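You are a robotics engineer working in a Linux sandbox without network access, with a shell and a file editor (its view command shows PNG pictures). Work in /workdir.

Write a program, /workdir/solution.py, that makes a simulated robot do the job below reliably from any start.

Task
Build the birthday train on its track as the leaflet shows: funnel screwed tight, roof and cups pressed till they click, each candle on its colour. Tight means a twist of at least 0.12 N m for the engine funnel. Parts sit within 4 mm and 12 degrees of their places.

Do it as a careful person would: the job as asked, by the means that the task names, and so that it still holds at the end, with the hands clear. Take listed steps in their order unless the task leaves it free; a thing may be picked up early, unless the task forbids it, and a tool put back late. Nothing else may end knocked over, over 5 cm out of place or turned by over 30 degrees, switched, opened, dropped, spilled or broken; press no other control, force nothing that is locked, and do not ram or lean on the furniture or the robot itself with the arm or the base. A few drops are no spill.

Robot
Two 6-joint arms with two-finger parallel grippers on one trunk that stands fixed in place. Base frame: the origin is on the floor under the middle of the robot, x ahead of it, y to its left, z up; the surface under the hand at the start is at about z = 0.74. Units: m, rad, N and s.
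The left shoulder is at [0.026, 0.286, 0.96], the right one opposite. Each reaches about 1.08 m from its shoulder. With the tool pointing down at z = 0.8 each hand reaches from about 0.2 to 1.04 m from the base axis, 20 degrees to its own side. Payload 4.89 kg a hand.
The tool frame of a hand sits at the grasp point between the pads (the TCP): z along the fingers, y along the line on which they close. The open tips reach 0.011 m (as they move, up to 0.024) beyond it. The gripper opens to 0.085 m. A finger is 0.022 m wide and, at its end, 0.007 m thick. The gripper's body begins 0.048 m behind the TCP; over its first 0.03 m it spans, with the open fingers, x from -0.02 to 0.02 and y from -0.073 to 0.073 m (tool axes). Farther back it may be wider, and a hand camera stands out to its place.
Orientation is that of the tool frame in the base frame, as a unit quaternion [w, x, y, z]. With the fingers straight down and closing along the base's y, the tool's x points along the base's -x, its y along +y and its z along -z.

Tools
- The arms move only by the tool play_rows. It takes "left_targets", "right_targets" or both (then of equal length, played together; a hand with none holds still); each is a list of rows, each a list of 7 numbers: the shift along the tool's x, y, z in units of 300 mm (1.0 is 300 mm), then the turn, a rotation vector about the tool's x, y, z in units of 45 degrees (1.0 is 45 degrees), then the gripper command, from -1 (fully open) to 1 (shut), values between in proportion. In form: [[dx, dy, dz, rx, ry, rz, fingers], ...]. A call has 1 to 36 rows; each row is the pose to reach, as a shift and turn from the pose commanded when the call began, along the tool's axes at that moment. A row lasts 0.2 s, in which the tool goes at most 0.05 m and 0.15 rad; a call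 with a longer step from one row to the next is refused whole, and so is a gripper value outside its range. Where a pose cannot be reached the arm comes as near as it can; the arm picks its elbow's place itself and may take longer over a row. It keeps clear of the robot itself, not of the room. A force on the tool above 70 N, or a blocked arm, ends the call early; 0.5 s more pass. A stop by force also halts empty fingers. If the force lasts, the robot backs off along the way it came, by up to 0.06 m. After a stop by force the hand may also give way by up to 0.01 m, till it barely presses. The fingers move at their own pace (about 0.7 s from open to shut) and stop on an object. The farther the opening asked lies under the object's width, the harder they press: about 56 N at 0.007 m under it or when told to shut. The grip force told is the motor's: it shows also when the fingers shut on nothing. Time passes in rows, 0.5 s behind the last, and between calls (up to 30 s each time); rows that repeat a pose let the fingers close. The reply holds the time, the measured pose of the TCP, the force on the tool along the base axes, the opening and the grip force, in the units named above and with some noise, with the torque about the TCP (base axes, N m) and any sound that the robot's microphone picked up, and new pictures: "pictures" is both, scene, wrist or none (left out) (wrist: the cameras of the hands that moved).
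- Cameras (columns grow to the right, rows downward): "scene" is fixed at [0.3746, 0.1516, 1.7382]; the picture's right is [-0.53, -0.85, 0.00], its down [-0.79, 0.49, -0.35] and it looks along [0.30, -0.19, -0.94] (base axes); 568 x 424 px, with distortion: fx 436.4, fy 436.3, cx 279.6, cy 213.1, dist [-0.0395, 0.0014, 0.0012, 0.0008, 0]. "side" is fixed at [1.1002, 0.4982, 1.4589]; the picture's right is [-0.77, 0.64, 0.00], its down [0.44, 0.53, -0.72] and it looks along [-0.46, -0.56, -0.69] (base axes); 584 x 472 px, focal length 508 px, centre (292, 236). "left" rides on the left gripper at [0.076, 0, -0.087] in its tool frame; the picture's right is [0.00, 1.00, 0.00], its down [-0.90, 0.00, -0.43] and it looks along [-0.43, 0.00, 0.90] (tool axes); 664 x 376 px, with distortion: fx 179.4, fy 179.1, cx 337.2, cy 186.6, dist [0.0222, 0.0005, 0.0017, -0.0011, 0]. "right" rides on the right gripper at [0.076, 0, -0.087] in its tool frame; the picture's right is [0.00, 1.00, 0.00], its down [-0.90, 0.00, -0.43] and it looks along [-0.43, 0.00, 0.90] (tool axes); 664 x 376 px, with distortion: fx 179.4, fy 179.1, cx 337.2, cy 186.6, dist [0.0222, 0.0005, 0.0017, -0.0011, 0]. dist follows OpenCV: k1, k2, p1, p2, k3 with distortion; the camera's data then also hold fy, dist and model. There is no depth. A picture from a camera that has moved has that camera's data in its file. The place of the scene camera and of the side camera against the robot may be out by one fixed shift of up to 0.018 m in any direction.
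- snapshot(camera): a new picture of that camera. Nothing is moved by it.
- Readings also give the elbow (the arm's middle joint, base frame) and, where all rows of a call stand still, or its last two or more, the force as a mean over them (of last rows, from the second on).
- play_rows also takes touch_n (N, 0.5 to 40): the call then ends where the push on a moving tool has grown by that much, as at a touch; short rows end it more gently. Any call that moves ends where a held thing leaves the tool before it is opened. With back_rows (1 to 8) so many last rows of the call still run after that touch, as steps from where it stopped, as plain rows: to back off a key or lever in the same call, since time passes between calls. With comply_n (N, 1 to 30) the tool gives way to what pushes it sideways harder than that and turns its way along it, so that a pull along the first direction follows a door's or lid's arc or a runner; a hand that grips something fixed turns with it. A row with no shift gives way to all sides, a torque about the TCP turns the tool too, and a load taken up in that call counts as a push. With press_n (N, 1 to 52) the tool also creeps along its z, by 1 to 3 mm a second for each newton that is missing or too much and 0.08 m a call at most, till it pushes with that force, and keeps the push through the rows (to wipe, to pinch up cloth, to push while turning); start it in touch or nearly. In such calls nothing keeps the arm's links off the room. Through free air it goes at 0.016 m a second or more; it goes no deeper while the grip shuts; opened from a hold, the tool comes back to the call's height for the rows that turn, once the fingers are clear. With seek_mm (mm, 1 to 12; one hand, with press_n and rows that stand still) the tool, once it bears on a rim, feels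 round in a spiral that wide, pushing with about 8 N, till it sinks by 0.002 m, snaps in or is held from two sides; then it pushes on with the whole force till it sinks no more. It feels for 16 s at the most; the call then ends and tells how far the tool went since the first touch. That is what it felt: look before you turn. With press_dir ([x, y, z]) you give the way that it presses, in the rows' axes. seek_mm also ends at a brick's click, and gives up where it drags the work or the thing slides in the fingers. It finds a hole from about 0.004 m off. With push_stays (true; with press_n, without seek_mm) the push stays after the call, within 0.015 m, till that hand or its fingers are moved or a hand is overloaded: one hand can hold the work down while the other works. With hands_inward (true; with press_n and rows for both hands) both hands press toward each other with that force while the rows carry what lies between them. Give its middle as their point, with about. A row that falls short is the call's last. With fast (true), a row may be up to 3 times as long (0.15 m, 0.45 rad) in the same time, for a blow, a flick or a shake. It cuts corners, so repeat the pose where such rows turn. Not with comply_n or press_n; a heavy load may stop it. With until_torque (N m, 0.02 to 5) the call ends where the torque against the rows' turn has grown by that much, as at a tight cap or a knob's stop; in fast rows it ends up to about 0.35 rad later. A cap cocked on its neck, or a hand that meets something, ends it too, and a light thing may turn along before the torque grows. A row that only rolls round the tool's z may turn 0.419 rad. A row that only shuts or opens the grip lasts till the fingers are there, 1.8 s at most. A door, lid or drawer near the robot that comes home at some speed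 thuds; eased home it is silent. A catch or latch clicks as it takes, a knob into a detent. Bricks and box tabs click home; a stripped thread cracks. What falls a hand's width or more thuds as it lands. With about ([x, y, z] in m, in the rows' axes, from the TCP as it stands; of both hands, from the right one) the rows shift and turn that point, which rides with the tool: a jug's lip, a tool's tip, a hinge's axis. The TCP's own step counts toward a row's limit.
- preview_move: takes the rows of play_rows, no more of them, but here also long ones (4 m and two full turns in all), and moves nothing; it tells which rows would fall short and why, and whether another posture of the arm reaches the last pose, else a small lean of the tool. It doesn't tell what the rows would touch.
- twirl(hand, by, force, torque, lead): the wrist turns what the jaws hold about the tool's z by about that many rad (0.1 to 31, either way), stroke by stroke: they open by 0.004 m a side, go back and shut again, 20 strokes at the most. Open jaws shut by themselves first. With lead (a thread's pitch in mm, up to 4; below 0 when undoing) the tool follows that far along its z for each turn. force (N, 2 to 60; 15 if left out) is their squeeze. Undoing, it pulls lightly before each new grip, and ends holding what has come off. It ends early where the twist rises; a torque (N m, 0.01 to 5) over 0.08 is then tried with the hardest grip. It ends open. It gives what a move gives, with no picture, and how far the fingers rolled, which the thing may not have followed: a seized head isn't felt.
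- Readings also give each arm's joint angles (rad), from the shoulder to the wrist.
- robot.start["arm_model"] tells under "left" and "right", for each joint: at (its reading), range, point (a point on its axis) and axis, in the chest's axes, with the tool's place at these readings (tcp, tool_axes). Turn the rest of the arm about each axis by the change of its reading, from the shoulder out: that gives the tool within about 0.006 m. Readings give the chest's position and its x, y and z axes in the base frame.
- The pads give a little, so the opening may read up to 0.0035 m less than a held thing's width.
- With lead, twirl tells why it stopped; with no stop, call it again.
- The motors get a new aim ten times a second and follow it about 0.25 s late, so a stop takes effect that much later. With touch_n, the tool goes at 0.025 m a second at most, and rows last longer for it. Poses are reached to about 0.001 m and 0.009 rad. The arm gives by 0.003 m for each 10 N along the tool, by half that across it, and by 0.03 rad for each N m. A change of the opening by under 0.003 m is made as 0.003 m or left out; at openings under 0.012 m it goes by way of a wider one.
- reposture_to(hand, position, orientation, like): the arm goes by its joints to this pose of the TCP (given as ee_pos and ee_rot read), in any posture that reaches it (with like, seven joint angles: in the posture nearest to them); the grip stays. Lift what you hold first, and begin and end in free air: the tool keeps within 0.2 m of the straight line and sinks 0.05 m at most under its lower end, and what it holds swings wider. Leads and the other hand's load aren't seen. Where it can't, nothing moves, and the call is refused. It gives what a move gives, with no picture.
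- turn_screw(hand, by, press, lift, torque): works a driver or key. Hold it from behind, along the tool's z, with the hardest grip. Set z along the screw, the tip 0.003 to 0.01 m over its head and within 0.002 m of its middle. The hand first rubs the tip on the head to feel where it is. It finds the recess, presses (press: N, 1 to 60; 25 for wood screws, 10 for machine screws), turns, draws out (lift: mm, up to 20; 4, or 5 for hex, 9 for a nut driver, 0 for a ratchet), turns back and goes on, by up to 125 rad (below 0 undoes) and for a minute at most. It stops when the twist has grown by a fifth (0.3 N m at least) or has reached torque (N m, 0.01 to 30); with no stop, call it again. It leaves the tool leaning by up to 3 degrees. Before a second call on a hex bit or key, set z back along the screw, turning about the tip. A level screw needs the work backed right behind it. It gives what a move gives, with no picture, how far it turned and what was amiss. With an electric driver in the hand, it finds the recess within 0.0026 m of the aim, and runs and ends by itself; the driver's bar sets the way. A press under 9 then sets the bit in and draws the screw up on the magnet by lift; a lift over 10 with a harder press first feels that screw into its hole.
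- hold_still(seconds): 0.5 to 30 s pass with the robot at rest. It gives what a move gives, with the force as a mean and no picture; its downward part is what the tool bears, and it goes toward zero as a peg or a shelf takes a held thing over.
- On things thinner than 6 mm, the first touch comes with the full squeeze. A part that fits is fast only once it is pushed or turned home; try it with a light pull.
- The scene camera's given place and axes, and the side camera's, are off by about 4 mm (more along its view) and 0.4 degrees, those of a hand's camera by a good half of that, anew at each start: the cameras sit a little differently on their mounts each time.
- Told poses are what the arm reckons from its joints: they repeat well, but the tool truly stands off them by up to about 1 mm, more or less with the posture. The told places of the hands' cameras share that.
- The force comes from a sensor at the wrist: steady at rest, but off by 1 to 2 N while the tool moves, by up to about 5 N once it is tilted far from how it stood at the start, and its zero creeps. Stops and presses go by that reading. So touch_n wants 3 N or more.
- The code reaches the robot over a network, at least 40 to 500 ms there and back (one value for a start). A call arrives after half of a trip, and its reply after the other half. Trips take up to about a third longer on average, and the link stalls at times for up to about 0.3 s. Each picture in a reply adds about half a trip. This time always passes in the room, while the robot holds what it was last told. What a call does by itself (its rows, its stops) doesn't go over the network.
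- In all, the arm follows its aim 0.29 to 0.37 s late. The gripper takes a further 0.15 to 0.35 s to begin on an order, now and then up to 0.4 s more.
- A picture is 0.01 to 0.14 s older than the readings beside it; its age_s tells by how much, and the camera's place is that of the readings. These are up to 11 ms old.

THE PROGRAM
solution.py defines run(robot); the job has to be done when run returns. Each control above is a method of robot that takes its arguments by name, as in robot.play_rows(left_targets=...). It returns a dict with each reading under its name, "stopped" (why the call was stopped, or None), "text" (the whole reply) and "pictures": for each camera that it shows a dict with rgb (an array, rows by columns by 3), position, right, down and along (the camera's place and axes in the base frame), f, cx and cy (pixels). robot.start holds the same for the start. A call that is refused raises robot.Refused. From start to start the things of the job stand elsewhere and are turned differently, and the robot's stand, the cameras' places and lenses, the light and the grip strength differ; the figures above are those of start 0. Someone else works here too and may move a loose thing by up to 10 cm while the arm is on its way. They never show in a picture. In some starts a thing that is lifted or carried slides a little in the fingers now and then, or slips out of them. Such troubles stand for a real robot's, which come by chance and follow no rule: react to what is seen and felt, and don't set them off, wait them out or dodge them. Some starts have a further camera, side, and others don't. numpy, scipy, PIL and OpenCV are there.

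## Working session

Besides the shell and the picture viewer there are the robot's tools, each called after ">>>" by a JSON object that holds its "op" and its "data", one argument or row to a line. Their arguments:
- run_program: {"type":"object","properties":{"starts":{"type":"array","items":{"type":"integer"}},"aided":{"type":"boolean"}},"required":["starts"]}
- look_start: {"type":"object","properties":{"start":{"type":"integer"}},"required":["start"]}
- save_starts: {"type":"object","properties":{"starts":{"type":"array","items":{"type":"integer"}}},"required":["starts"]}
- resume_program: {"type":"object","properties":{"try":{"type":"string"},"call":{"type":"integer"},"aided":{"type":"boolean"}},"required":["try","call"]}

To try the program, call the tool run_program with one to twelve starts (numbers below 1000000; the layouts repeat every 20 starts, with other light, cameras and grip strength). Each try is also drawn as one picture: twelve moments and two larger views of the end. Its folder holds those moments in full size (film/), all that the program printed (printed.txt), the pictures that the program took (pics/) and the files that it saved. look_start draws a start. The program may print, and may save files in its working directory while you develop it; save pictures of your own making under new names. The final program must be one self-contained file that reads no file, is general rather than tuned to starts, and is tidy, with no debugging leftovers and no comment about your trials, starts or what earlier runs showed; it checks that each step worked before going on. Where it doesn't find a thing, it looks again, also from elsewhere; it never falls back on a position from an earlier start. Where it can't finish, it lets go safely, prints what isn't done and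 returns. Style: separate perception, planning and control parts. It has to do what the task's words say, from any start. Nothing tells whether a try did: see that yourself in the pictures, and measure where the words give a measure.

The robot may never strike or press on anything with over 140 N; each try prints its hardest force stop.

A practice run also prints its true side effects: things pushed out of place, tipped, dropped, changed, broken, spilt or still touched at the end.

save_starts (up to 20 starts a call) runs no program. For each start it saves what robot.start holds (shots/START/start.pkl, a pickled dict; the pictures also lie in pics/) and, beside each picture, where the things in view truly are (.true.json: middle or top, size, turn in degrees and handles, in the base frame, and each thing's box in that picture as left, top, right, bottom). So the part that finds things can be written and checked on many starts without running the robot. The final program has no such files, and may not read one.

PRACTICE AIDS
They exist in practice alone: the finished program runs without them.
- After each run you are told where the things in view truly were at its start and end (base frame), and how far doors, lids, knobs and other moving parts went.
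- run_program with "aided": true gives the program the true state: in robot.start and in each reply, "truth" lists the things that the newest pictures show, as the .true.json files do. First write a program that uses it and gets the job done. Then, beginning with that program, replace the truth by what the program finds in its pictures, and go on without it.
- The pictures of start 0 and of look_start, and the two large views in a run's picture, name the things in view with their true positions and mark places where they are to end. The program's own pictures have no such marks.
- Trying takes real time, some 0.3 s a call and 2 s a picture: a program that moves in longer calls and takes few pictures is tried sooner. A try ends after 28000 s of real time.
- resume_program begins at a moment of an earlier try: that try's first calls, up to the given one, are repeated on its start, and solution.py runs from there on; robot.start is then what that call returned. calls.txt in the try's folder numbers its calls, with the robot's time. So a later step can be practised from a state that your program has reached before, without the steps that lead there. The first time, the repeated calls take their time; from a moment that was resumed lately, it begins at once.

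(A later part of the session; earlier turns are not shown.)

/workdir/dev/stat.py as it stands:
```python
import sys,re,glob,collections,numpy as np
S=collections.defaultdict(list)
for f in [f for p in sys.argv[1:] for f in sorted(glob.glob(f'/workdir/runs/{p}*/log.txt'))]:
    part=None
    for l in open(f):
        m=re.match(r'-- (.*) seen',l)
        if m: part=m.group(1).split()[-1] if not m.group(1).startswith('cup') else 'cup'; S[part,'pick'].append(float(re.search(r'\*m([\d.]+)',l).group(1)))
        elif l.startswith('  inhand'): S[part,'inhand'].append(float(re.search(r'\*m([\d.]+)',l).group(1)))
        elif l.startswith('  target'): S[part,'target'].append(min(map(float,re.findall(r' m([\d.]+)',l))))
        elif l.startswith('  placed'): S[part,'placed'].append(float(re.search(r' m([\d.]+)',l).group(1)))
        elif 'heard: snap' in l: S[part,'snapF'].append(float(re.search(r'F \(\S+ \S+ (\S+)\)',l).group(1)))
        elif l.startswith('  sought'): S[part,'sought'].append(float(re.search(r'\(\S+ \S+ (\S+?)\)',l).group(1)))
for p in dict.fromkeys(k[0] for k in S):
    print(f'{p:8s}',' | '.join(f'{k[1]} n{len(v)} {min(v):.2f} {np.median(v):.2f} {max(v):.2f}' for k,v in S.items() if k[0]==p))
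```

>>> {"op": "run_program", "data": {
  "starts": [56,57,58,59,60,61,62,63,64,65,66,67]
}}

```text
start 56: the program ran to its end; ended at 896 s after 325 calls; force stops 0; side effects: none; picture: runs/026_start56/film.png
truly, at the start (base frame, m): train track middle [0.763, -0.055, 0.759], turned -91.0 degrees; engine chassis middle [0.642, 0.19, 0.774], turned -83.0 degrees; engine boiler middle [0.594, 0.357, 0.758], turned 174.0 degrees; engine cab middle [0.703, 0.337, 0.76], turned 152.0 degrees; train wagon middle [0.65, -0.053, 0.754], turned -105.0 degrees; birthday candle middle [0.819, -0.376, 0.78], turned -83.0 degrees; train wagon middle [0.51, -0.135, 0.754], turned -66.0 degrees; birthday candle middle [0.736, -0.386, 0.78], turned -83.0 degrees; train wagon middle [0.779, -0.51, 0.754], turned 6.0 degrees; birthday candle middle [0.861, -0.372, 0.78], turned -83.0 degrees; train wagon middle [0.419, 0.11, 0.754], turned -148.0 degrees; birthday candle middle [0.777, -0.381, 0.78], turned -83.0 degrees; sun figure middle [0.886, 0.313, 0.791], turned -126.0 degrees; number figure middle [0.848, 0.261, 0.791], turned -126.0 degrees; engine funnel middle [0.724, 0.274, 0.754], turned -25.0 degrees; cab roof middle [0.476, 0.238, 0.747], turned 93.0 degrees
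truly, at the end (base frame, m): train track middle [0.763, -0.055, 0.759], turned -91.0 degrees; engine chassis middle [0.751, 0.109, 0.785], turned -91.0 degrees; engine boiler middle [0.752, 0.128, 0.791], turned -91.0 degrees; engine cab middle [0.751, 0.077, 0.793], turned 179.0 degrees; train wagon middle [0.748, 0.007, 0.765], turned -91.0 degrees; birthday candle middle [0.747, 0.006, 0.807], turned -46.0 degrees; train wagon middle [0.747, -0.074, 0.765], turned -92.0 degrees; birthday candle middle [0.746, -0.074, 0.807], turned -61.0 degrees; train wagon middle [0.744, -0.155, 0.765], turned -91.0 degrees; birthday candle middle [0.744, -0.155, 0.807], turned -76.0 degrees; train wagon middle [0.742, -0.235, 0.765], turned -91.0 degrees; birthday candle middle [0.742, -0.234, 0.807], turned -76.0 degrees; sun figure middle [0.805, 0.057, 0.797], turned 89.0 degrees; number figure middle [0.8, -0.127, 0.797], turned -91.0 degrees; engine funnel middle [0.751, 0.131, 0.817], turned -48.0 degrees; cab roof middle [0.75, 0.077, 0.821], turned 89.0 degrees
Done: the train is built

start 57: the program ran to its end; ended at 816 s after 337 calls; force stops 0; side effects: none; picture: runs/026_start57/film.png
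truly, at the start (base frame, m): train track middle [0.787, -0.031, 0.759], turned -92.0 degrees; engine chassis middle [0.414, 0.062, 0.774], turned 143.0 degrees; engine boiler middle [0.991, 0.306, 0.758], turned 46.0 degrees; engine cab middle [0.592, 0.35, 0.76], turned -141.0 degrees; train wagon middle [0.669, -0.073, 0.754], turned -85.0 degrees; birthday candle middle [0.745, -0.363, 0.78], turned -87.0 degrees; train wagon middle [0.623, 0.059, 0.754], turned 28.0 degrees; birthday candle middle [0.661, -0.367, 0.78], turned -87.0 degrees; train wagon middle [0.631, -0.456, 0.754], turned 18.0 degrees; birthday candle middle [0.787, -0.361, 0.78], turned -87.0 degrees; train wagon middle [0.682, 0.285, 0.754], turned -135.0 degrees; birthday candle middle [0.703, -0.365, 0.78], turned -87.0 degrees; sun figure middle [0.835, 0.372, 0.791], turned -91.0 degrees; number figure middle [0.834, 0.307, 0.791], turned -91.0 degrees; engine funnel middle [0.546, 0.154, 0.754], turned -79.0 degrees; cab roof middle [0.666, 0.191, 0.747], turned 18.0 degrees
truly, at the end (base frame, m): train track middle [0.787, -0.032, 0.759], turned -92.0 degrees; engine chassis middle [0.777, 0.131, 0.785], turned -92.0 degrees; engine boiler middle [0.777, 0.15, 0.791], turned -91.0 degrees; engine cab middle [0.776, 0.099, 0.793], turned 177.0 degrees; train wagon middle [0.773, 0.028, 0.765], turned -93.0 degrees; birthday candle middle [0.772, 0.028, 0.807], turned -48.0 degrees; train wagon middle [0.77, -0.052, 0.765], turned -91.0 degrees; birthday candle middle [0.77, -0.052, 0.807], turned -62.0 degrees; train wagon middle [0.768, -0.131, 0.765], turned -91.0 degrees; birthday candle middle [0.768, -0.131, 0.807], turned -75.0 degrees; train wagon middle [0.765, -0.211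, 0.765], turned -92.0 degrees; birthday candle middle [0.765, -0.211, 0.807], turned -76.0 degrees; sun figure middle [0.83, 0.08, 0.797], turned 88.0 degrees; number figure middle [0.823, -0.105, 0.797], turned -92.0 degrees; engine funnel middle [0.778, 0.153, 0.817], turned -94.0 degrees; cab roof middle [0.776, 0.099, 0.821], turned -2.0 degrees
Done: the train is built

start 58: the program ran to its end; ended at 927 s after 376 calls; force stops 0; side effects: none; picture: runs/026_start58/film.png
truly, at the start (base frame, m): train track middle [0.789, -0.133, 0.759], turned -89.0 degrees; engine chassis middle [0.632, 0.223, 0.774], turned 153.0 degrees; engine boiler middle [0.487, 0.282, 0.758], turned 69.0 degrees; engine cab middle [0.982, 0.192, 0.76], turned 161.0 degrees; train wagon middle [0.496, 0.095, 0.754], turned -60.0 degrees; birthday candle middle [0.798, -0.424, 0.78], turned -88.0 degrees; train wagon middle [0.498, -0.13, 0.754], turned 66.0 degrees; birthday candle middle [0.714, -0.426, 0.78], turned -88.0 degrees; train wagon middle [0.465, -0.016, 0.754], turned 162.0 degrees; birthday candle middle [0.84, -0.423, 0.78], turned -88.0 degrees; train wagon middle [0.666, -0.12, 0.754], turned 64.0 degrees; birthday candle middle [0.756, -0.425, 0.78], turned -88.0 degrees; sun figure middle [0.775, 0.23, 0.791], turned -92.0 degrees; number figure middle [0.773, 0.166, 0.791], turned -92.0 degrees; engine funnel middle [0.978, 0.306, 0.754], turned 59.0 degrees; cab roof middle [0.862, 0.25, 0.747], turned -86.0 degrees
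truly, at the end (base frame, m): train track middle [0.79, -0.133, 0.759], turned -89.0 degrees; engine chassis middle [0.771, 0.029, 0.785], turned -89.0 degrees; engine boiler middle [0.771, 0.047, 0.791], turned -89.0 degrees; engine cab middle [0.771, -0.004, 0.793], turned -89.0 degrees; train wagon middle [0.771, -0.073, 0.765], turned -89.0 degrees; birthday candle middle [0.771, -0.073, 0.807], turned -53.0 degrees; train wagon middle [0.774, -0.154, 0.765], turned -88.0 degrees; birthday candle middle [0.774, -0.154, 0.807], turned -78.0 degrees; train wagon middle [0.774, -0.234, 0.765], turned -89.0 degrees; birthday candle middle [0.774, -0.234, 0.807], turned -79.0 degrees; train wagon middle [0.777, -0.313, 0.765], turned -88.0 degrees; birthday candle middle [0.777, -0.314, 0.807], turned -79.0 degrees; sun figure middle [0.827, -0.02, 0.797], turned -89.0 degrees; number figure middle [0.83, -0.205, 0.797], turned -89.0 degrees; engine funnel middle [0.77, 0.05, 0.817], turned -127.0 degrees; cab roof middle [0.771, -0.004, 0.821], turned -90.0 degrees
Done: the train is built

start 59: the program ran to its end; ended at 893 s after 326 calls; force stops 0; side effects: none; picture: runs/026_start59/film.png
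truly, at the start (base frame, m): train track middle [0.796, -0.033, 0.759], turned -90.0 degrees; engine chassis middle [0.416, 0.25, 0.774], turned -2.0 degrees; engine boiler middle [0.723, 0.337, 0.758], turned -152.0 degrees; engine cab middle [0.831, 0.436, 0.76], turned 59.0 degrees; train wagon middle [0.61, -0.068, 0.754], turned -66.0 degrees; birthday candle middle [0.828, -0.374, 0.78], turned -96.0 degrees; train wagon middle [0.527, -0.06, 0.754], turned -87.0 degrees; birthday candle middle [0.744, -0.365, 0.78], turned -96.0 degrees; train wagon middle [0.429, -0.117, 0.754], turned 42.0 degrees; birthday candle middle [0.87, -0.378, 0.78], turned -96.0 degrees; train wagon middle [0.482, 0.104, 0.754], turned 165.0 degrees; birthday candle middle [0.786, -0.369, 0.78], turned -96.0 degrees; sun figure middle [0.822, 0.323, 0.791], turned -96.0 degrees; number figure middle [0.815, 0.258, 0.791], turned -96.0 degrees; engine funnel middle [0.558, 0.372, 0.754], turned 81.0 degrees; cab roof middle [0.965, 0.362, 0.747], turned -72.0 degrees
truly, at the end (base frame, m): train track middle [0.796, -0.033, 0.759], turned -90.0 degrees; engine chassis middle [0.78, 0.131, 0.785], turned -89.0 degrees; engine boiler middle [0.78, 0.15, 0.791], turned -89.0 degrees; engine cab middle [0.781, 0.099, 0.793], turned 91.0 degrees; train wagon middle [0.781, 0.028, 0.765], turned -91.0 degrees; birthday candle middle [0.78, 0.028, 0.807], turned -62.0 degrees; train wagon middle [0.779, -0.053, 0.765], turned -90.0 degrees; birthday candle middle [0.779, -0.053, 0.807], turned -78.0 degrees; train wagon middle [0.78, -0.133, 0.765], turned -90.0 degrees; birthday candle middle [0.78, -0.134, 0.807], turned -74.0 degrees; train wagon middle [0.779, -0.213, 0.765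], turned -90.0 degrees; birthday candle middle [0.779, -0.213, 0.807], turned -89.0 degrees; sun figure middle [0.835, 0.08, 0.797], turned 90.0 degrees; number figure middle [0.835, -0.105, 0.797], turned -90.0 degrees; engine funnel middle [0.78, 0.152, 0.817], turned 66.0 degrees; cab roof middle [0.781, 0.098, 0.821], turned -89.0 degrees
Done: the train is built

start 60: the program ran to its end; ended at 818 s after 319 calls; force stops 0; side effects: none; picture: runs/026_start60/film.png
truly, at the start (base frame, m): train track middle [0.796, -0.083, 0.759], turned -90.0 degrees; engine chassis middle [0.678, 0.132, 0.774], turned -94.0 degrees; engine boiler middle [0.654, 0.27, 0.758], turned 8.0 degrees; engine cab middle [0.954, 0.198, 0.76], turned 92.0 degrees; train wagon middle [0.674, -0.013, 0.754], turned -90.0 degrees; birthday candle middle [0.732, -0.428, 0.78], turned -69.0 degrees; train wagon middle [0.537, 0.048, 0.754], turned 8.0 degrees; birthday candle middle [0.654, -0.458, 0.78], turned -69.0 degrees; train wagon middle [0.614, -0.282, 0.754], turned -38.0 degrees; birthday candle middle [0.772, -0.413, 0.78], turned -69.0 degrees; train wagon middle [0.4, 0.024, 0.754], turned -27.0 degrees; birthday candle middle [0.693, -0.443, 0.78], turned -69.0 degrees; sun figure middle [0.83, 0.306, 0.791], turned -74.0 degrees; number figure middle [0.849, 0.244, 0.791], turned -74.0 degrees; engine funnel middle [0.503, -0.171, 0.754], turned -68.0 degrees; cab roof middle [0.665, 0.345, 0.747], turned 149.0 degrees
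truly, at the end (base frame, m): train track middle [0.796, -0.083, 0.759], turned -90.0 degrees; engine chassis middle [0.78, 0.08, 0.785], turned -89.0 degrees; engine boiler middle [0.78, 0.099, 0.791], turned -89.0 degrees; engine cab middle [0.781, 0.048, 0.793], turned -178.0 degrees; train wagon middle [0.78, -0.023, 0.765], turned -90.0 degrees; birthday candle middle [0.78, -0.023, 0.807], turned -44.0 degrees; train wagon middle [0.78, -0.103, 0.765], turned -90.0 degrees; birthday candle middle [0.78, -0.103, 0.807], turned -36.0 degrees; train wagon middle [0.78, -0.183, 0.765], turned -89.0 degrees; birthday candle middle [0.78, -0.183, 0.807], turned -45.0 degrees; train wagon middle [0.781, -0.263, 0.765], turned -90.0 degrees; birthday candle middle [0.781, -0.263, 0.807], turned -60.0 degrees; sun figure middle [0.835, 0.03, 0.797], turned -90.0 degrees; number figure middle [0.836, -0.154, 0.797], turned -90.0 degrees; engine funnel middle [0.78, 0.102, 0.817], turned -52.0 degrees; cab roof middle [0.781, 0.048, 0.821], turned -179.0 degrees
Done: the train is built

start 61: the program ran to its end; ended at 834 s after 329 calls; force stops 0; side effects: none; picture: runs/026_start61/film.png
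truly, at the start (base frame, m): train track middle [0.747, -0.059, 0.759], turned -92.0 degrees; engine chassis middle [0.582, 0.35, 0.774], turned 98.0 degrees; engine boiler middle [0.81, 0.443, 0.758], turned -57.0 degrees; engine cab middle [0.647, 0.137, 0.76], turned -67.0 degrees; train wagon middle [0.582, -0.055, 0.754], turned 66.0 degrees; birthday candle middle [0.611, -0.379, 0.78], turned -86.0 degrees; train wagon middle [0.44, 0.125, 0.754], turned -47.0 degrees; birthday candle middle [0.527, -0.385, 0.78], turned -86.0 degrees; train wagon middle [0.637, -0.181, 0.754], turned -95.0 degrees; birthday candle middle [0.653, -0.377, 0.78], turned -86.0 degrees; train wagon middle [0.619, 0.065, 0.754], turned 1.0 degrees; birthday candle middle [0.569, -0.382, 0.78], turned -86.0 degrees; sun figure middle [0.786, 0.342, 0.791], turned -92.0 degrees; number figure middle [0.784, 0.277, 0.791], turned -92.0 degrees; engine funnel middle [0.408, -0.046, 0.754], turned 77.0 degrees; cab roof middle [0.409, 0.283, 0.747], turned 176.0 degrees
truly, at the end (base frame, m): train track middle [0.747, -0.059, 0.759], turned -92.0 degrees; engine chassis middle [0.736, 0.106, 0.785], turned -91.0 degrees; engine boiler middle [0.737, 0.125, 0.791], turned -91.0 degrees; engine cab middle [0.736, 0.074, 0.793], turned -91.0 degrees; train wagon middle [0.733, 0.003, 0.765], turned -93.0 degrees; birthday candle middle [0.733, 0.003, 0.807], turned -48.0 degrees; train wagon middle [0.73, -0.077, 0.765], turned -91.0 degrees; birthday candle middle [0.73, -0.078, 0.807], turned -60.0 degrees; train wagon middle [0.728, -0.158, 0.765], turned -91.0 degrees; birthday candle middle [0.728, -0.158, 0.807], turned -72.0 degrees; train wagon middle [0.726, -0.237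, 0.765], turned -92.0 degrees; birthday candle middle [0.726, -0.237, 0.807], turned -84.0 degrees; sun figure middle [0.789, 0.054, 0.797], turned 88.0 degrees; number figure middle [0.784, -0.132, 0.797], turned -92.0 degrees; engine funnel middle [0.736, 0.127, 0.817], turned 87.0 degrees; cab roof middle [0.735, 0.073, 0.821], turned 178.0 degrees
Done: the train is built

start 62: the program ran to its end; ended at 1206 s after 432 calls; force stops 0; side effects: none; picture: runs/026_start62/film.png
truly, at the start (base frame, m): train track middle [0.746, -0.133, 0.759], turned -90.0 degrees; engine chassis middle [0.562, 0.134, 0.774], turned 28.0 degrees; engine boiler middle [0.839, 0.165, 0.758], turned 166.0 degrees; engine cab middle [0.668, 0.231, 0.76], turned -54.0 degrees; train wagon middle [0.454, -0.085, 0.754], turned -88.0 degrees; birthday candle middle [0.714, -0.501, 0.78], turned -91.0 degrees; train wagon middle [0.503, 0.029, 0.754], turned -162.0 degrees; birthday candle middle [0.63, -0.5, 0.78], turned -91.0 degrees; train wagon middle [0.565, -0.41, 0.754], turned -67.0 degrees; birthday candle middle [0.756, -0.502, 0.78], turned -91.0 degrees; train wagon middle [0.558, -0.206, 0.754], turned 79.0 degrees; birthday candle middle [0.672, -0.501, 0.78], turned -91.0 degrees; sun figure middle [0.74, 0.231, 0.791], turned -76.0 degrees; number figure middle [0.755, 0.168, 0.791], turned -76.0 degrees; engine funnel middle [0.672, 0.294, 0.754], turned -165.0 degrees; cab roof middle [0.544, 0.259, 0.747], turned 101.0 degrees
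truly, at the end (base frame, m): train track middle [0.746, -0.133, 0.759], turned -90.0 degrees; engine chassis middle [0.73, 0.029, 0.785], turned -90.0 degrees; engine boiler middle [0.73, 0.048, 0.791], turned -90.0 degrees; engine cab middle [0.73, -0.003, 0.793], turned -90.0 degrees; train wagon middle [0.729, -0.072, 0.765], turned -91.0 degrees; birthday candle middle [0.729, -0.072, 0.807], turned -60.0 degrees; train wagon middle [0.73, -0.151, 0.765], turned -88.0 degrees; birthday candle middle [0.73, -0.151, 0.807], turned -64.0 degrees; train wagon middle [0.731, -0.231, 0.765], turned -90.0 degrees; birthday candle middle [0.73, -0.231, 0.807], turned -76.0 degrees; train wagon middle [0.73, -0.311, 0.765], turned -92.0 degrees; birthday candle middle [0.73, -0.311, 0.807], turned -66.0 degrees; sun figure middle [0.787, -0.02, 0.797], turned -90.0 degrees; number figure middle [0.785, -0.205, 0.797], turned -90.0 degrees; engine funnel middle [0.73, 0.051, 0.817], turned 162.0 degrees; cab roof middle [0.73, -0.003, 0.821], turned 90.0 degrees
Setback: the cup 2 is not where it was
Setback: the sun does not sit in its place
Done: the train is built

start 63: the program ran to its end; ended at 1001 s after 358 calls; force stops 0; side effects: none; picture: runs/026_start63/film.png
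truly, at the start (base frame, m): train track middle [0.772, -0.082, 0.759], turned -91.0 degrees; engine chassis middle [0.664, 0.348, 0.774], turned 133.0 degrees; engine boiler middle [0.634, -0.073, 0.758], turned 5.0 degrees; engine cab middle [0.433, 0.051, 0.76], turned 146.0 degrees; train wagon middle [0.597, 0.09, 0.754], turned 70.0 degrees; birthday candle middle [0.75, -0.393, 0.78], turned -94.0 degrees; train wagon middle [0.531, -0.074, 0.754], turned 70.0 degrees; birthday candle middle [0.667, -0.387, 0.78], turned -94.0 degrees; train wagon middle [0.61, -0.19, 0.754], turned 10.0 degrees; birthday candle middle [0.792, -0.396, 0.78], turned -94.0 degrees; train wagon middle [0.627, 0.216, 0.754], turned 96.0 degrees; birthday candle middle [0.708, -0.39, 0.78], turned -94.0 degrees; sun figure middle [0.903, 0.174, 0.791], turned -60.0 degrees; number figure middle [0.936, 0.118, 0.791], turned -60.0 degrees; engine funnel middle [0.514, 0.112, 0.754], turned 151.0 degrees; cab roof middle [0.759, 0.228, 0.747], turned -131.0 degrees
truly, at the end (base frame, m): train track middle [0.772, -0.082, 0.759], turned -91.0 degrees; engine chassis middle [0.759, 0.08, 0.785], turned -90.0 degrees; engine boiler middle [0.76, 0.099, 0.791], turned -90.0 degrees; engine cab middle [0.759, 0.047, 0.793], turned 179.0 degrees; train wagon middle [0.757, -0.023, 0.765], turned -91.0 degrees; birthday candle middle [0.757, -0.023, 0.807], turned -77.0 degrees; train wagon middle [0.755, -0.103, 0.765], turned -91.0 degrees; birthday candle middle [0.755, -0.103, 0.807], turned -68.0 degrees; train wagon middle [0.753, -0.183, 0.765], turned -91.0 degrees; birthday candle middle [0.753, -0.183, 0.807], turned -73.0 degrees; train wagon middle [0.752, -0.262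, 0.765], turned -90.0 degrees; birthday candle middle [0.752, -0.262, 0.807], turned -76.0 degrees; sun figure middle [0.813, 0.029, 0.797], turned -91.0 degrees; number figure middle [0.81, -0.155, 0.797], turned -91.0 degrees; engine funnel middle [0.759, 0.102, 0.817], turned 141.0 degrees; cab roof middle [0.759, 0.048, 0.821], turned -90.0 degrees
Setback: the boiler slipped out of the fingers
Done: the train is built

start 64: the program ran to its end; ended at 787 s after 325 calls; force stops 0; side effects: none; picture: runs/026_start64/film.png
truly, at the start (base frame, m): train track middle [0.842, 0.021, 0.759], turned -88.0 degrees; engine chassis middle [0.499, 0.122, 0.774], turned 106.0 degrees; engine boiler middle [0.537, 0.33, 0.758], turned 124.0 degrees; engine cab middle [0.58, 0.163, 0.76], turned -73.0 degrees; train wagon middle [0.689, -0.077, 0.754], turned -167.0 degrees; birthday candle middle [0.822, -0.339, 0.78], turned -91.0 degrees; train wagon middle [0.67, 0.162, 0.754], turned -67.0 degrees; birthday candle middle [0.738, -0.337, 0.78], turned -91.0 degrees; train wagon middle [0.498, -0.263, 0.754], turned -9.0 degrees; birthday candle middle [0.864, -0.34, 0.78], turned -91.0 degrees; train wagon middle [0.653, -0.172, 0.754], turned -180.0 degrees; birthday candle middle [0.78, -0.338, 0.78], turned -91.0 degrees; sun figure middle [0.84, 0.421, 0.791], turned -88.0 degrees; number figure middle [0.842, 0.356, 0.791], turned -88.0 degrees; engine funnel middle [0.684, 0.38, 0.754], turned 82.0 degrees; cab roof middle [0.741, 0.462, 0.747], turned -51.0 degrees
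truly, at the end (base frame, m): train track middle [0.842, 0.021, 0.759], turned -88.0 degrees; engine chassis middle [0.821, 0.184, 0.785], turned -87.0 degrees; engine boiler middle [0.82, 0.202, 0.791], turned -87.0 degrees; engine cab middle [0.823, 0.151, 0.793], turned -87.0 degrees; train wagon middle [0.825, 0.082, 0.765], turned -88.0 degrees; birthday candle middle [0.825, 0.082, 0.807], turned 168.0 degrees; train wagon middle [0.828, 0.001, 0.765], turned -89.0 degrees; birthday candle middle [0.828, 0.001, 0.807], turned -74.0 degrees; train wagon middle [0.829, -0.079, 0.765], turned -88.0 degrees; birthday candle middle [0.829, -0.08, 0.807], turned -72.0 degrees; train wagon middle [0.833, -0.159, 0.765], turned -87.0 degrees; birthday candle middle [0.833, -0.159, 0.807], turned -86.0 degrees; sun figure middle [0.877, 0.135, 0.797], turned 92.0 degrees; number figure middle [0.884, -0.049, 0.797], turned -88.0 degrees; engine funnel middle [0.82, 0.206, 0.817], turned 45.0 degrees; cab roof middle [0.823, 0.152, 0.821], turned -87.0 degrees
Done: the train is built

start 65: the program ran to its end; ended at 996 s after 475 calls; force stops 0; side effects: none; picture: runs/026_start65/film.png
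truly, at the start (base frame, m): train track middle [0.788, -0.082, 0.759], turned -87.0 degrees; engine chassis middle [0.565, 0.09, 0.774], turned -166.0 degrees; engine boiler middle [0.714, 0.229, 0.758], turned 110.0 degrees; engine cab middle [0.673, 0.022, 0.76], turned -7.0 degrees; train wagon middle [0.67, -0.143, 0.754], turned -89.0 degrees; birthday candle middle [0.761, -0.463, 0.78], turned -111.0 degrees; train wagon middle [0.469, -0.172, 0.754], turned -89.0 degrees; birthday candle middle [0.683, -0.433, 0.78], turned -111.0 degrees; train wagon middle [0.666, -0.313, 0.754], turned -83.0 degrees; birthday candle middle [0.801, -0.477, 0.78], turned -111.0 degrees; train wagon middle [0.594, -0.017, 0.754], turned -79.0 degrees; birthday candle middle [0.722, -0.448, 0.78], turned -111.0 degrees; sun figure middle [0.966, 0.271, 0.791], turned -129.0 degrees; number figure middle [0.926, 0.22, 0.791], turned -129.0 degrees; engine funnel middle [0.503, -0.094, 0.754], turned 99.0 degrees; cab roof middle [0.753, 0.352, 0.747], turned -172.0 degrees
truly, at the end (base frame, m): train track middle [0.788, -0.082, 0.759], turned -87.0 degrees; engine chassis middle [0.764, 0.08, 0.785], turned -87.0 degrees; engine boiler middle [0.763, 0.099, 0.791], turned -87.0 degrees; engine cab middle [0.766, 0.048, 0.793], turned 3.0 degrees; train wagon middle [0.769, -0.023, 0.765], turned -88.0 degrees; birthday candle middle [0.769, -0.023, 0.807], turned -73.0 degrees; train wagon middle [0.772, -0.103, 0.765], turned -87.0 degrees; birthday candle middle [0.771, -0.104, 0.807], turned -73.0 degrees; train wagon middle [0.776, -0.182, 0.765], turned -87.0 degrees; birthday candle middle [0.776, -0.182, 0.807], turned -89.0 degrees; train wagon middle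 [0.78, -0.262, 0.765], turned -87.0 degrees; birthday candle middle [0.779, -0.262, 0.807], turned -85.0 degrees; sun figure middle [0.82, 0.033, 0.797], turned 93.0 degrees; number figure middle [0.831, -0.152, 0.797], turned -87.0 degrees; engine funnel middle [0.763, 0.102, 0.817], turned 114.0 degrees; cab roof middle [0.766, 0.048, 0.821], turned -177.0 degrees
Done: the train is built

start 66: the program ran to its end; ended at 830 s after 354 calls; force stops 0; side effects: none; picture: runs/026_start66/film.png
truly, at the start (base frame, m): train track middle [0.896, -0.133, 0.759], turned -90.0 degrees; engine chassis middle [0.652, 0.238, 0.774], turned -137.0 degrees; engine boiler middle [0.888, 0.304, 0.758], turned -25.0 degrees; engine cab middle [0.845, 0.149, 0.76], turned 166.0 degrees; train wagon middle [0.528, -0.106, 0.754], turned 177.0 degrees; birthday candle middle [0.859, -0.434, 0.78], turned -90.0 degrees; train wagon middle [0.75, -0.202, 0.754], turned -58.0 degrees; birthday candle middle [0.775, -0.434, 0.78], turned -90.0 degrees; train wagon middle [0.775, -0.32, 0.754], turned -88.0 degrees; birthday candle middle [0.901, -0.434, 0.78], turned -90.0 degrees; train wagon middle [0.743, 0.007, 0.754], turned -122.0 degrees; birthday candle middle [0.817, -0.434, 0.78], turned -90.0 degrees; sun figure middle [0.933, 0.223, 0.791], turned -92.0 degrees; number figure middle [0.93, 0.159, 0.791], turned -92.0 degrees; engine funnel middle [1.028, 0.22, 0.754], turned -88.0 degrees; cab roof middle [0.614, 0.117, 0.747], turned -110.0 degrees
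truly, at the end (base frame, m): train track middle [0.897, -0.134, 0.759], turned -90.0 degrees; engine chassis middle [0.881, 0.029, 0.785], turned -90.0 degrees; engine boiler middle [0.881, 0.048, 0.791], turned -89.0 degrees; engine cab middle [0.882, -0.003, 0.793], turned 1.0 degrees; train wagon middle [0.88, -0.074, 0.765], turned -91.0 degrees; birthday candle middle [0.88, -0.074, 0.807], turned -60.0 degrees; train wagon middle [0.88, -0.154, 0.765], turned -90.0 degrees; birthday candle middle [0.879, -0.154, 0.807], turned -61.0 degrees; train wagon middle [0.88, -0.234, 0.765], turned -89.0 degrees; birthday candle middle [0.879, -0.235, 0.807], turned -71.0 degrees; train wagon middle [0.88, -0.313, 0.765], turned -90.0 degrees; birthday candle middle [0.88, -0.313, 0.807], turned -81.0 degrees; sun figure middle [0.935, -0.021, 0.797], turned -90.0 degrees; number figure middle [0.935, -0.205, 0.797], turned -90.0 degrees; engine funnel middle [0.881, 0.05, 0.817], turned 151.0 degrees; cab roof middle [0.882, -0.004, 0.821], turned 91.0 degrees
Done: the train is built

start 67: the program ran to its end; ended at 1019 s after 372 calls; force stops 0; side effects: none; picture: runs/026_start67/film.png
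truly, at the start (base frame, m): train track middle [0.787, -0.082, 0.759], turned -91.0 degrees; engine chassis middle [0.704, 0.36, 0.774], turned 117.0 degrees; engine boiler middle [0.511, 0.202, 0.758], turned 78.0 degrees; engine cab middle [0.673, 0.248, 0.76], turned -79.0 degrees; train wagon middle [0.472, -0.173, 0.754], turned 64.0 degrees; birthday candle middle [0.735, -0.394, 0.78], turned -67.0 degrees; train wagon middle [0.499, -0.027, 0.754], turned 38.0 degrees; birthday candle middle [0.658, -0.427, 0.78], turned -67.0 degrees; train wagon middle [0.462, -0.284, 0.754], turned 18.0 degrees; birthday candle middle [0.773, -0.377, 0.78], turned -67.0 degrees; train wagon middle [0.639, 0.015, 0.754], turned -149.0 degrees; birthday candle middle [0.696, -0.411, 0.78], turned -67.0 degrees; sun figure middle [0.916, 0.292, 0.791], turned -114.0 degrees; number figure middle [0.89, 0.233, 0.791], turned -114.0 degrees; engine funnel middle [0.796, 0.204, 0.754], turned -90.0 degrees; cab roof middle [0.674, 0.109, 0.747], turned 156.0 degrees
truly, at the end (base frame, m): train track middle [0.787, -0.082, 0.759], turned -91.0 degrees; engine chassis middle [0.775, 0.081, 0.785], turned -92.0 degrees; engine boiler middle [0.776, 0.1, 0.791], turned -92.0 degrees; engine cab middle [0.775, 0.049, 0.793], turned -92.0 degrees; train wagon middle [0.772, -0.022, 0.765], turned -91.0 degrees; birthday candle middle [0.772, -0.022, 0.807], turned -48.0 degrees; train wagon middle [0.771, -0.101, 0.765], turned -91.0 degrees; birthday candle middle [0.77, -0.101, 0.807], turned -31.0 degrees; train wagon middle [0.769, -0.182, 0.765], turned -92.0 degrees; birthday candle middle [0.769, -0.183, 0.807], turned -38.0 degrees; train wagon middle [0.766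, -0.262, 0.765], turned -92.0 degrees; birthday candle middle [0.766, -0.263, 0.807], turned -60.0 degrees; sun figure middle [0.829, 0.029, 0.797], turned 88.0 degrees; number figure middle [0.824, -0.156, 0.797], turned -91.0 degrees; engine funnel middle [0.776, 0.103, 0.817], turned -112.0 degrees; cab roof middle [0.774, 0.049, 0.821], turned 178.0 degrees
Setback: the purple wagon slipped out of the fingers
Done: the train is built
```

```bash
cd /workdir && python dev/stat.py 026 2>&1 | tail -30 | cut -c1-250; echo; grep -n -A60 -- '-- sun' runs/026_start62/log.txt | head -70 | cut -c1-260
```

```text
chassis  pick n13 0.73 0.81 0.86 | inhand n13 0.70 0.81 0.87 | target n13 0.75 0.91 0.95 | placed n12 0.72 0.77 0.79
cab      pick n14 0.84 0.91 0.99 | inhand n13 0.73 0.88 0.92 | target n12 0.76 0.79 0.82 | placed n13 0.81 0.85 0.97
boiler   pick n14 0.69 0.80 0.89 | inhand n13 0.67 0.75 0.79 | target n12 0.56 0.77 0.89 | placed n13 0.55 0.64 0.87
funnel   pick n15 0.41 0.86 0.94 | inhand n14 0.59 0.70 0.91 | target n12 0.59 0.64 0.74 | placed n2 0.93 0.93 0.93
roof     pick n13 0.51 0.88 0.94 | inhand n12 0.74 0.79 0.86 | target n12 0.54 0.70 0.78 | placed n12 0.64 0.69 0.78 | snapF n12 11.70 20.25 29.10
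wagon    pick n49 0.77 0.85 0.91 | inhand n48 0.60 0.79 0.88 | target n48 0.49 0.80 0.91 | placed n48 0.61 0.77 0.96
cup      pick n50 0.07 0.79 0.88 | inhand n49 0.62 0.77 0.86 | target n48 0.62 0.84 0.97 | sought n5 0.68 1.05 6.40 | placed n49 0.54 0.67 0.83 | snapF n48 18.50 28.70 38.20
candle   pick n48 0.60 0.82 0.94 | inhand n49 0.40 0.70 0.86 | target n49 0.65 0.81 0.87 | placed n48 0.47 0.76 0.88 | sought n2 11.98 12.38 12.78
number   pick n14 0.58 0.74 0.88 | inhand n16 0.23 0.56 0.87 | target n16 0.66 0.73 0.78 | placed n14 0.66 0.87 0.93 | sought n19 4.87 13.80 13.91
sun      pick n12 0.83 0.92 0.95 | inhand n12 0.60 0.70 0.78 | target n12 0.64 0.74 0.86 | placed n35 0.54 0.81 0.98 | sought n1 3.70 3.70 3.70

201:-- sun seen True *m0.83(0.17 -1.20 -0.29)(0.05 0.02 -1.32) m0.83 (0.740 0.231 0.745)
202-  grip left y tilt 0 gap 8.1 F (-0.7 0.5 1.7) N 57.6 
203-  inhand *m0.60(-0.04 -0.01 -0.12)(0.01 0.21 -0.00) gap 8.1
204-  target True m0.64(1.86 -0.03 0.30)(0.01 0.06 -0.37)
205-  felt (0.29 -0.06 -0.65)(0.13 0.43 -0.30) F (-0.8 0.8 2.4) M [-0.08, -0.12, 0.0] gap 8.1 stopped in row 16 (left hand): touch
206-  placed sun m0.93  (-0.88 3.44 -0.08)(0.58 0.75 0.51) 
207-Setback: the sun does not sit in its place
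208-  SETBACK call 423 t 1171.1 [('left', None, '(0.786 -0.019 0.888)', 0.0159, 0.016), ('right', None, '(0.422 -0.522 1.071)', 0.0159, 0.016)] 
209-  placed sun m0.79  (0.07 1.59 -1.30)(-2.18 -0.64 -0.25) 
210-  final chassis m0.58  (0.86 0.09 -1.22)(0.34 0.01 -0.11) (62.9 0.3)
211-  final pink wagon m0.53  (-1.54 -0.75 -0.02)(0.71 -0.13 -0.64) (162.5 -0.6)
212-  final teal wagon m0.59  (-2.43 0.50 0.14)(1.09 -0.77 1.57) (241.8 0.8)
213-  final yellow wagon m0.67  (-2.44 0.71 0.02)(1.40 -0.05 0.13) (321.6 1.1)
214-  final purple wagon m0.55  (-2.54 0.28 0.25)(-0.06 0.19 -2.53) (401.4 0.3)
215-  final pink candle m0.53  (-0.29 0.28 0.97)(-0.01 -0.26 0.53) 
216-  final teal candle m0.70  (0.01 -0.39 0.18)(0.36 0.67 -0.40) 
217-  final yellow candle m0.58  (0.07 -0.19 0.17)(0.49 0.03 -0.03) 
218-  final purple candle m0.60  (0.58 -0.23 -0.59)(-0.43 1.30 -0.29) 
219-  final number m0.51  (0.74 -0.19 -1.06)(-0.73 -1.35 -0.98) 
220-  final sun m0.80  (-1.82 1.28 -1.00)(-2.21 0.55 -0.05) 
221-  t 1194.2 cpu 175 call 431
222-Done: the train is built
```

```bash
cd /workdir && grep -E '^--|^  t ' runs/026_start65/log.txt | cut -c1-40 | paste -s | sed 's/seen True[^\t]*//g' | cut -c1-1800; cat dev/stat.py
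```

```text
  t 81.9 cpu 34 call 22	-- chassis 	  t 112.7 cpu 36 call 36	-- cab 	  t 140.3 cpu 38 call 49	-- boiler 	  t 172.7 cpu 41 call 63	-- funnel 	  t 288.9 cpu 44 call 78	-- roof 	  t 326.4 cpu 47 call 99	-- pink wagon 	  t 358.9 cpu 53 call 113	-- teal wagon 	  t 386.4 cpu 55 call 126	-- yellow wagon 	  t 412.7 cpu 57 call 140	-- purple wagon 	  t 441.3 cpu 61 call 154	-- cup 1 	  t 479.5 cpu 64 call 175	-- cup 2 	  t 518.0 cpu 65 call 198	-- cup 3 	  t 557.4 cpu 67 call 221	-- cup 4 	  t 594.3 cpu 69 call 243	-- pink candle 	  t 618.7 cpu 71 call 256	-- teal candle 	  t 643.5 cpu 73 call 269	-- yellow candle 	  t 667.3 cpu 74 call 282	-- purple candle 	  t 690.7 cpu 76 call 295	-- number 	-- number 	  t 939.0 cpu 80 call 453	-- sun 	  t 985.0 cpu 91 call 474
import sys,re,glob,collections,numpy as np
S=collections.defaultdict(list)
for f in [f for p in sys.argv[1:] for f in sorted(glob.glob(f'/workdir/runs/{p}*/log.txt'))]:
    part=None
    for l in open(f):
        m=re.match(r'-- (.*) seen',l)
        if m: part=m.group(1).split()[-1] if not m.group(1).startswith('cup') else 'cup'; S[part,'pick'].append(float(re.search(r'\*m([\d.]+)',l).group(1)))
        elif l.startswith('  inhand'): S[part,'inhand'].append(float(re.search(r'\*m([\d.]+)',l).group(1)))
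        elif l.startswith('  target'): S[part,'target'].append(min(map(float,re.findall(r' m([\d.]+)',l))))
        elif l.startswith('  placed'): S[part,'placed'].append(float(re.search(r' m([\d.]+)',l).group(1)))
        elif 'heard: snap' in l: S[part,'snapF'].append(float(re.search(r'F \(\S+ \S+ (\S+)\)',l).group(1)))
        elif l.startswith('  sought'): S[part,'sought'].append(float(re.search(r'\(\S+ \S+ (\S+?)\)',l).group(1)))
for p in dict.fromkeys(k[0] for k in S):
    print(f'{p:8s}',' | '.join(f'{k[1]} n{len(v)} {min(v):.2f} {np.median(v):.2f} {max(v):.2f}' for k,v in S.items() if k[0]==p))
```

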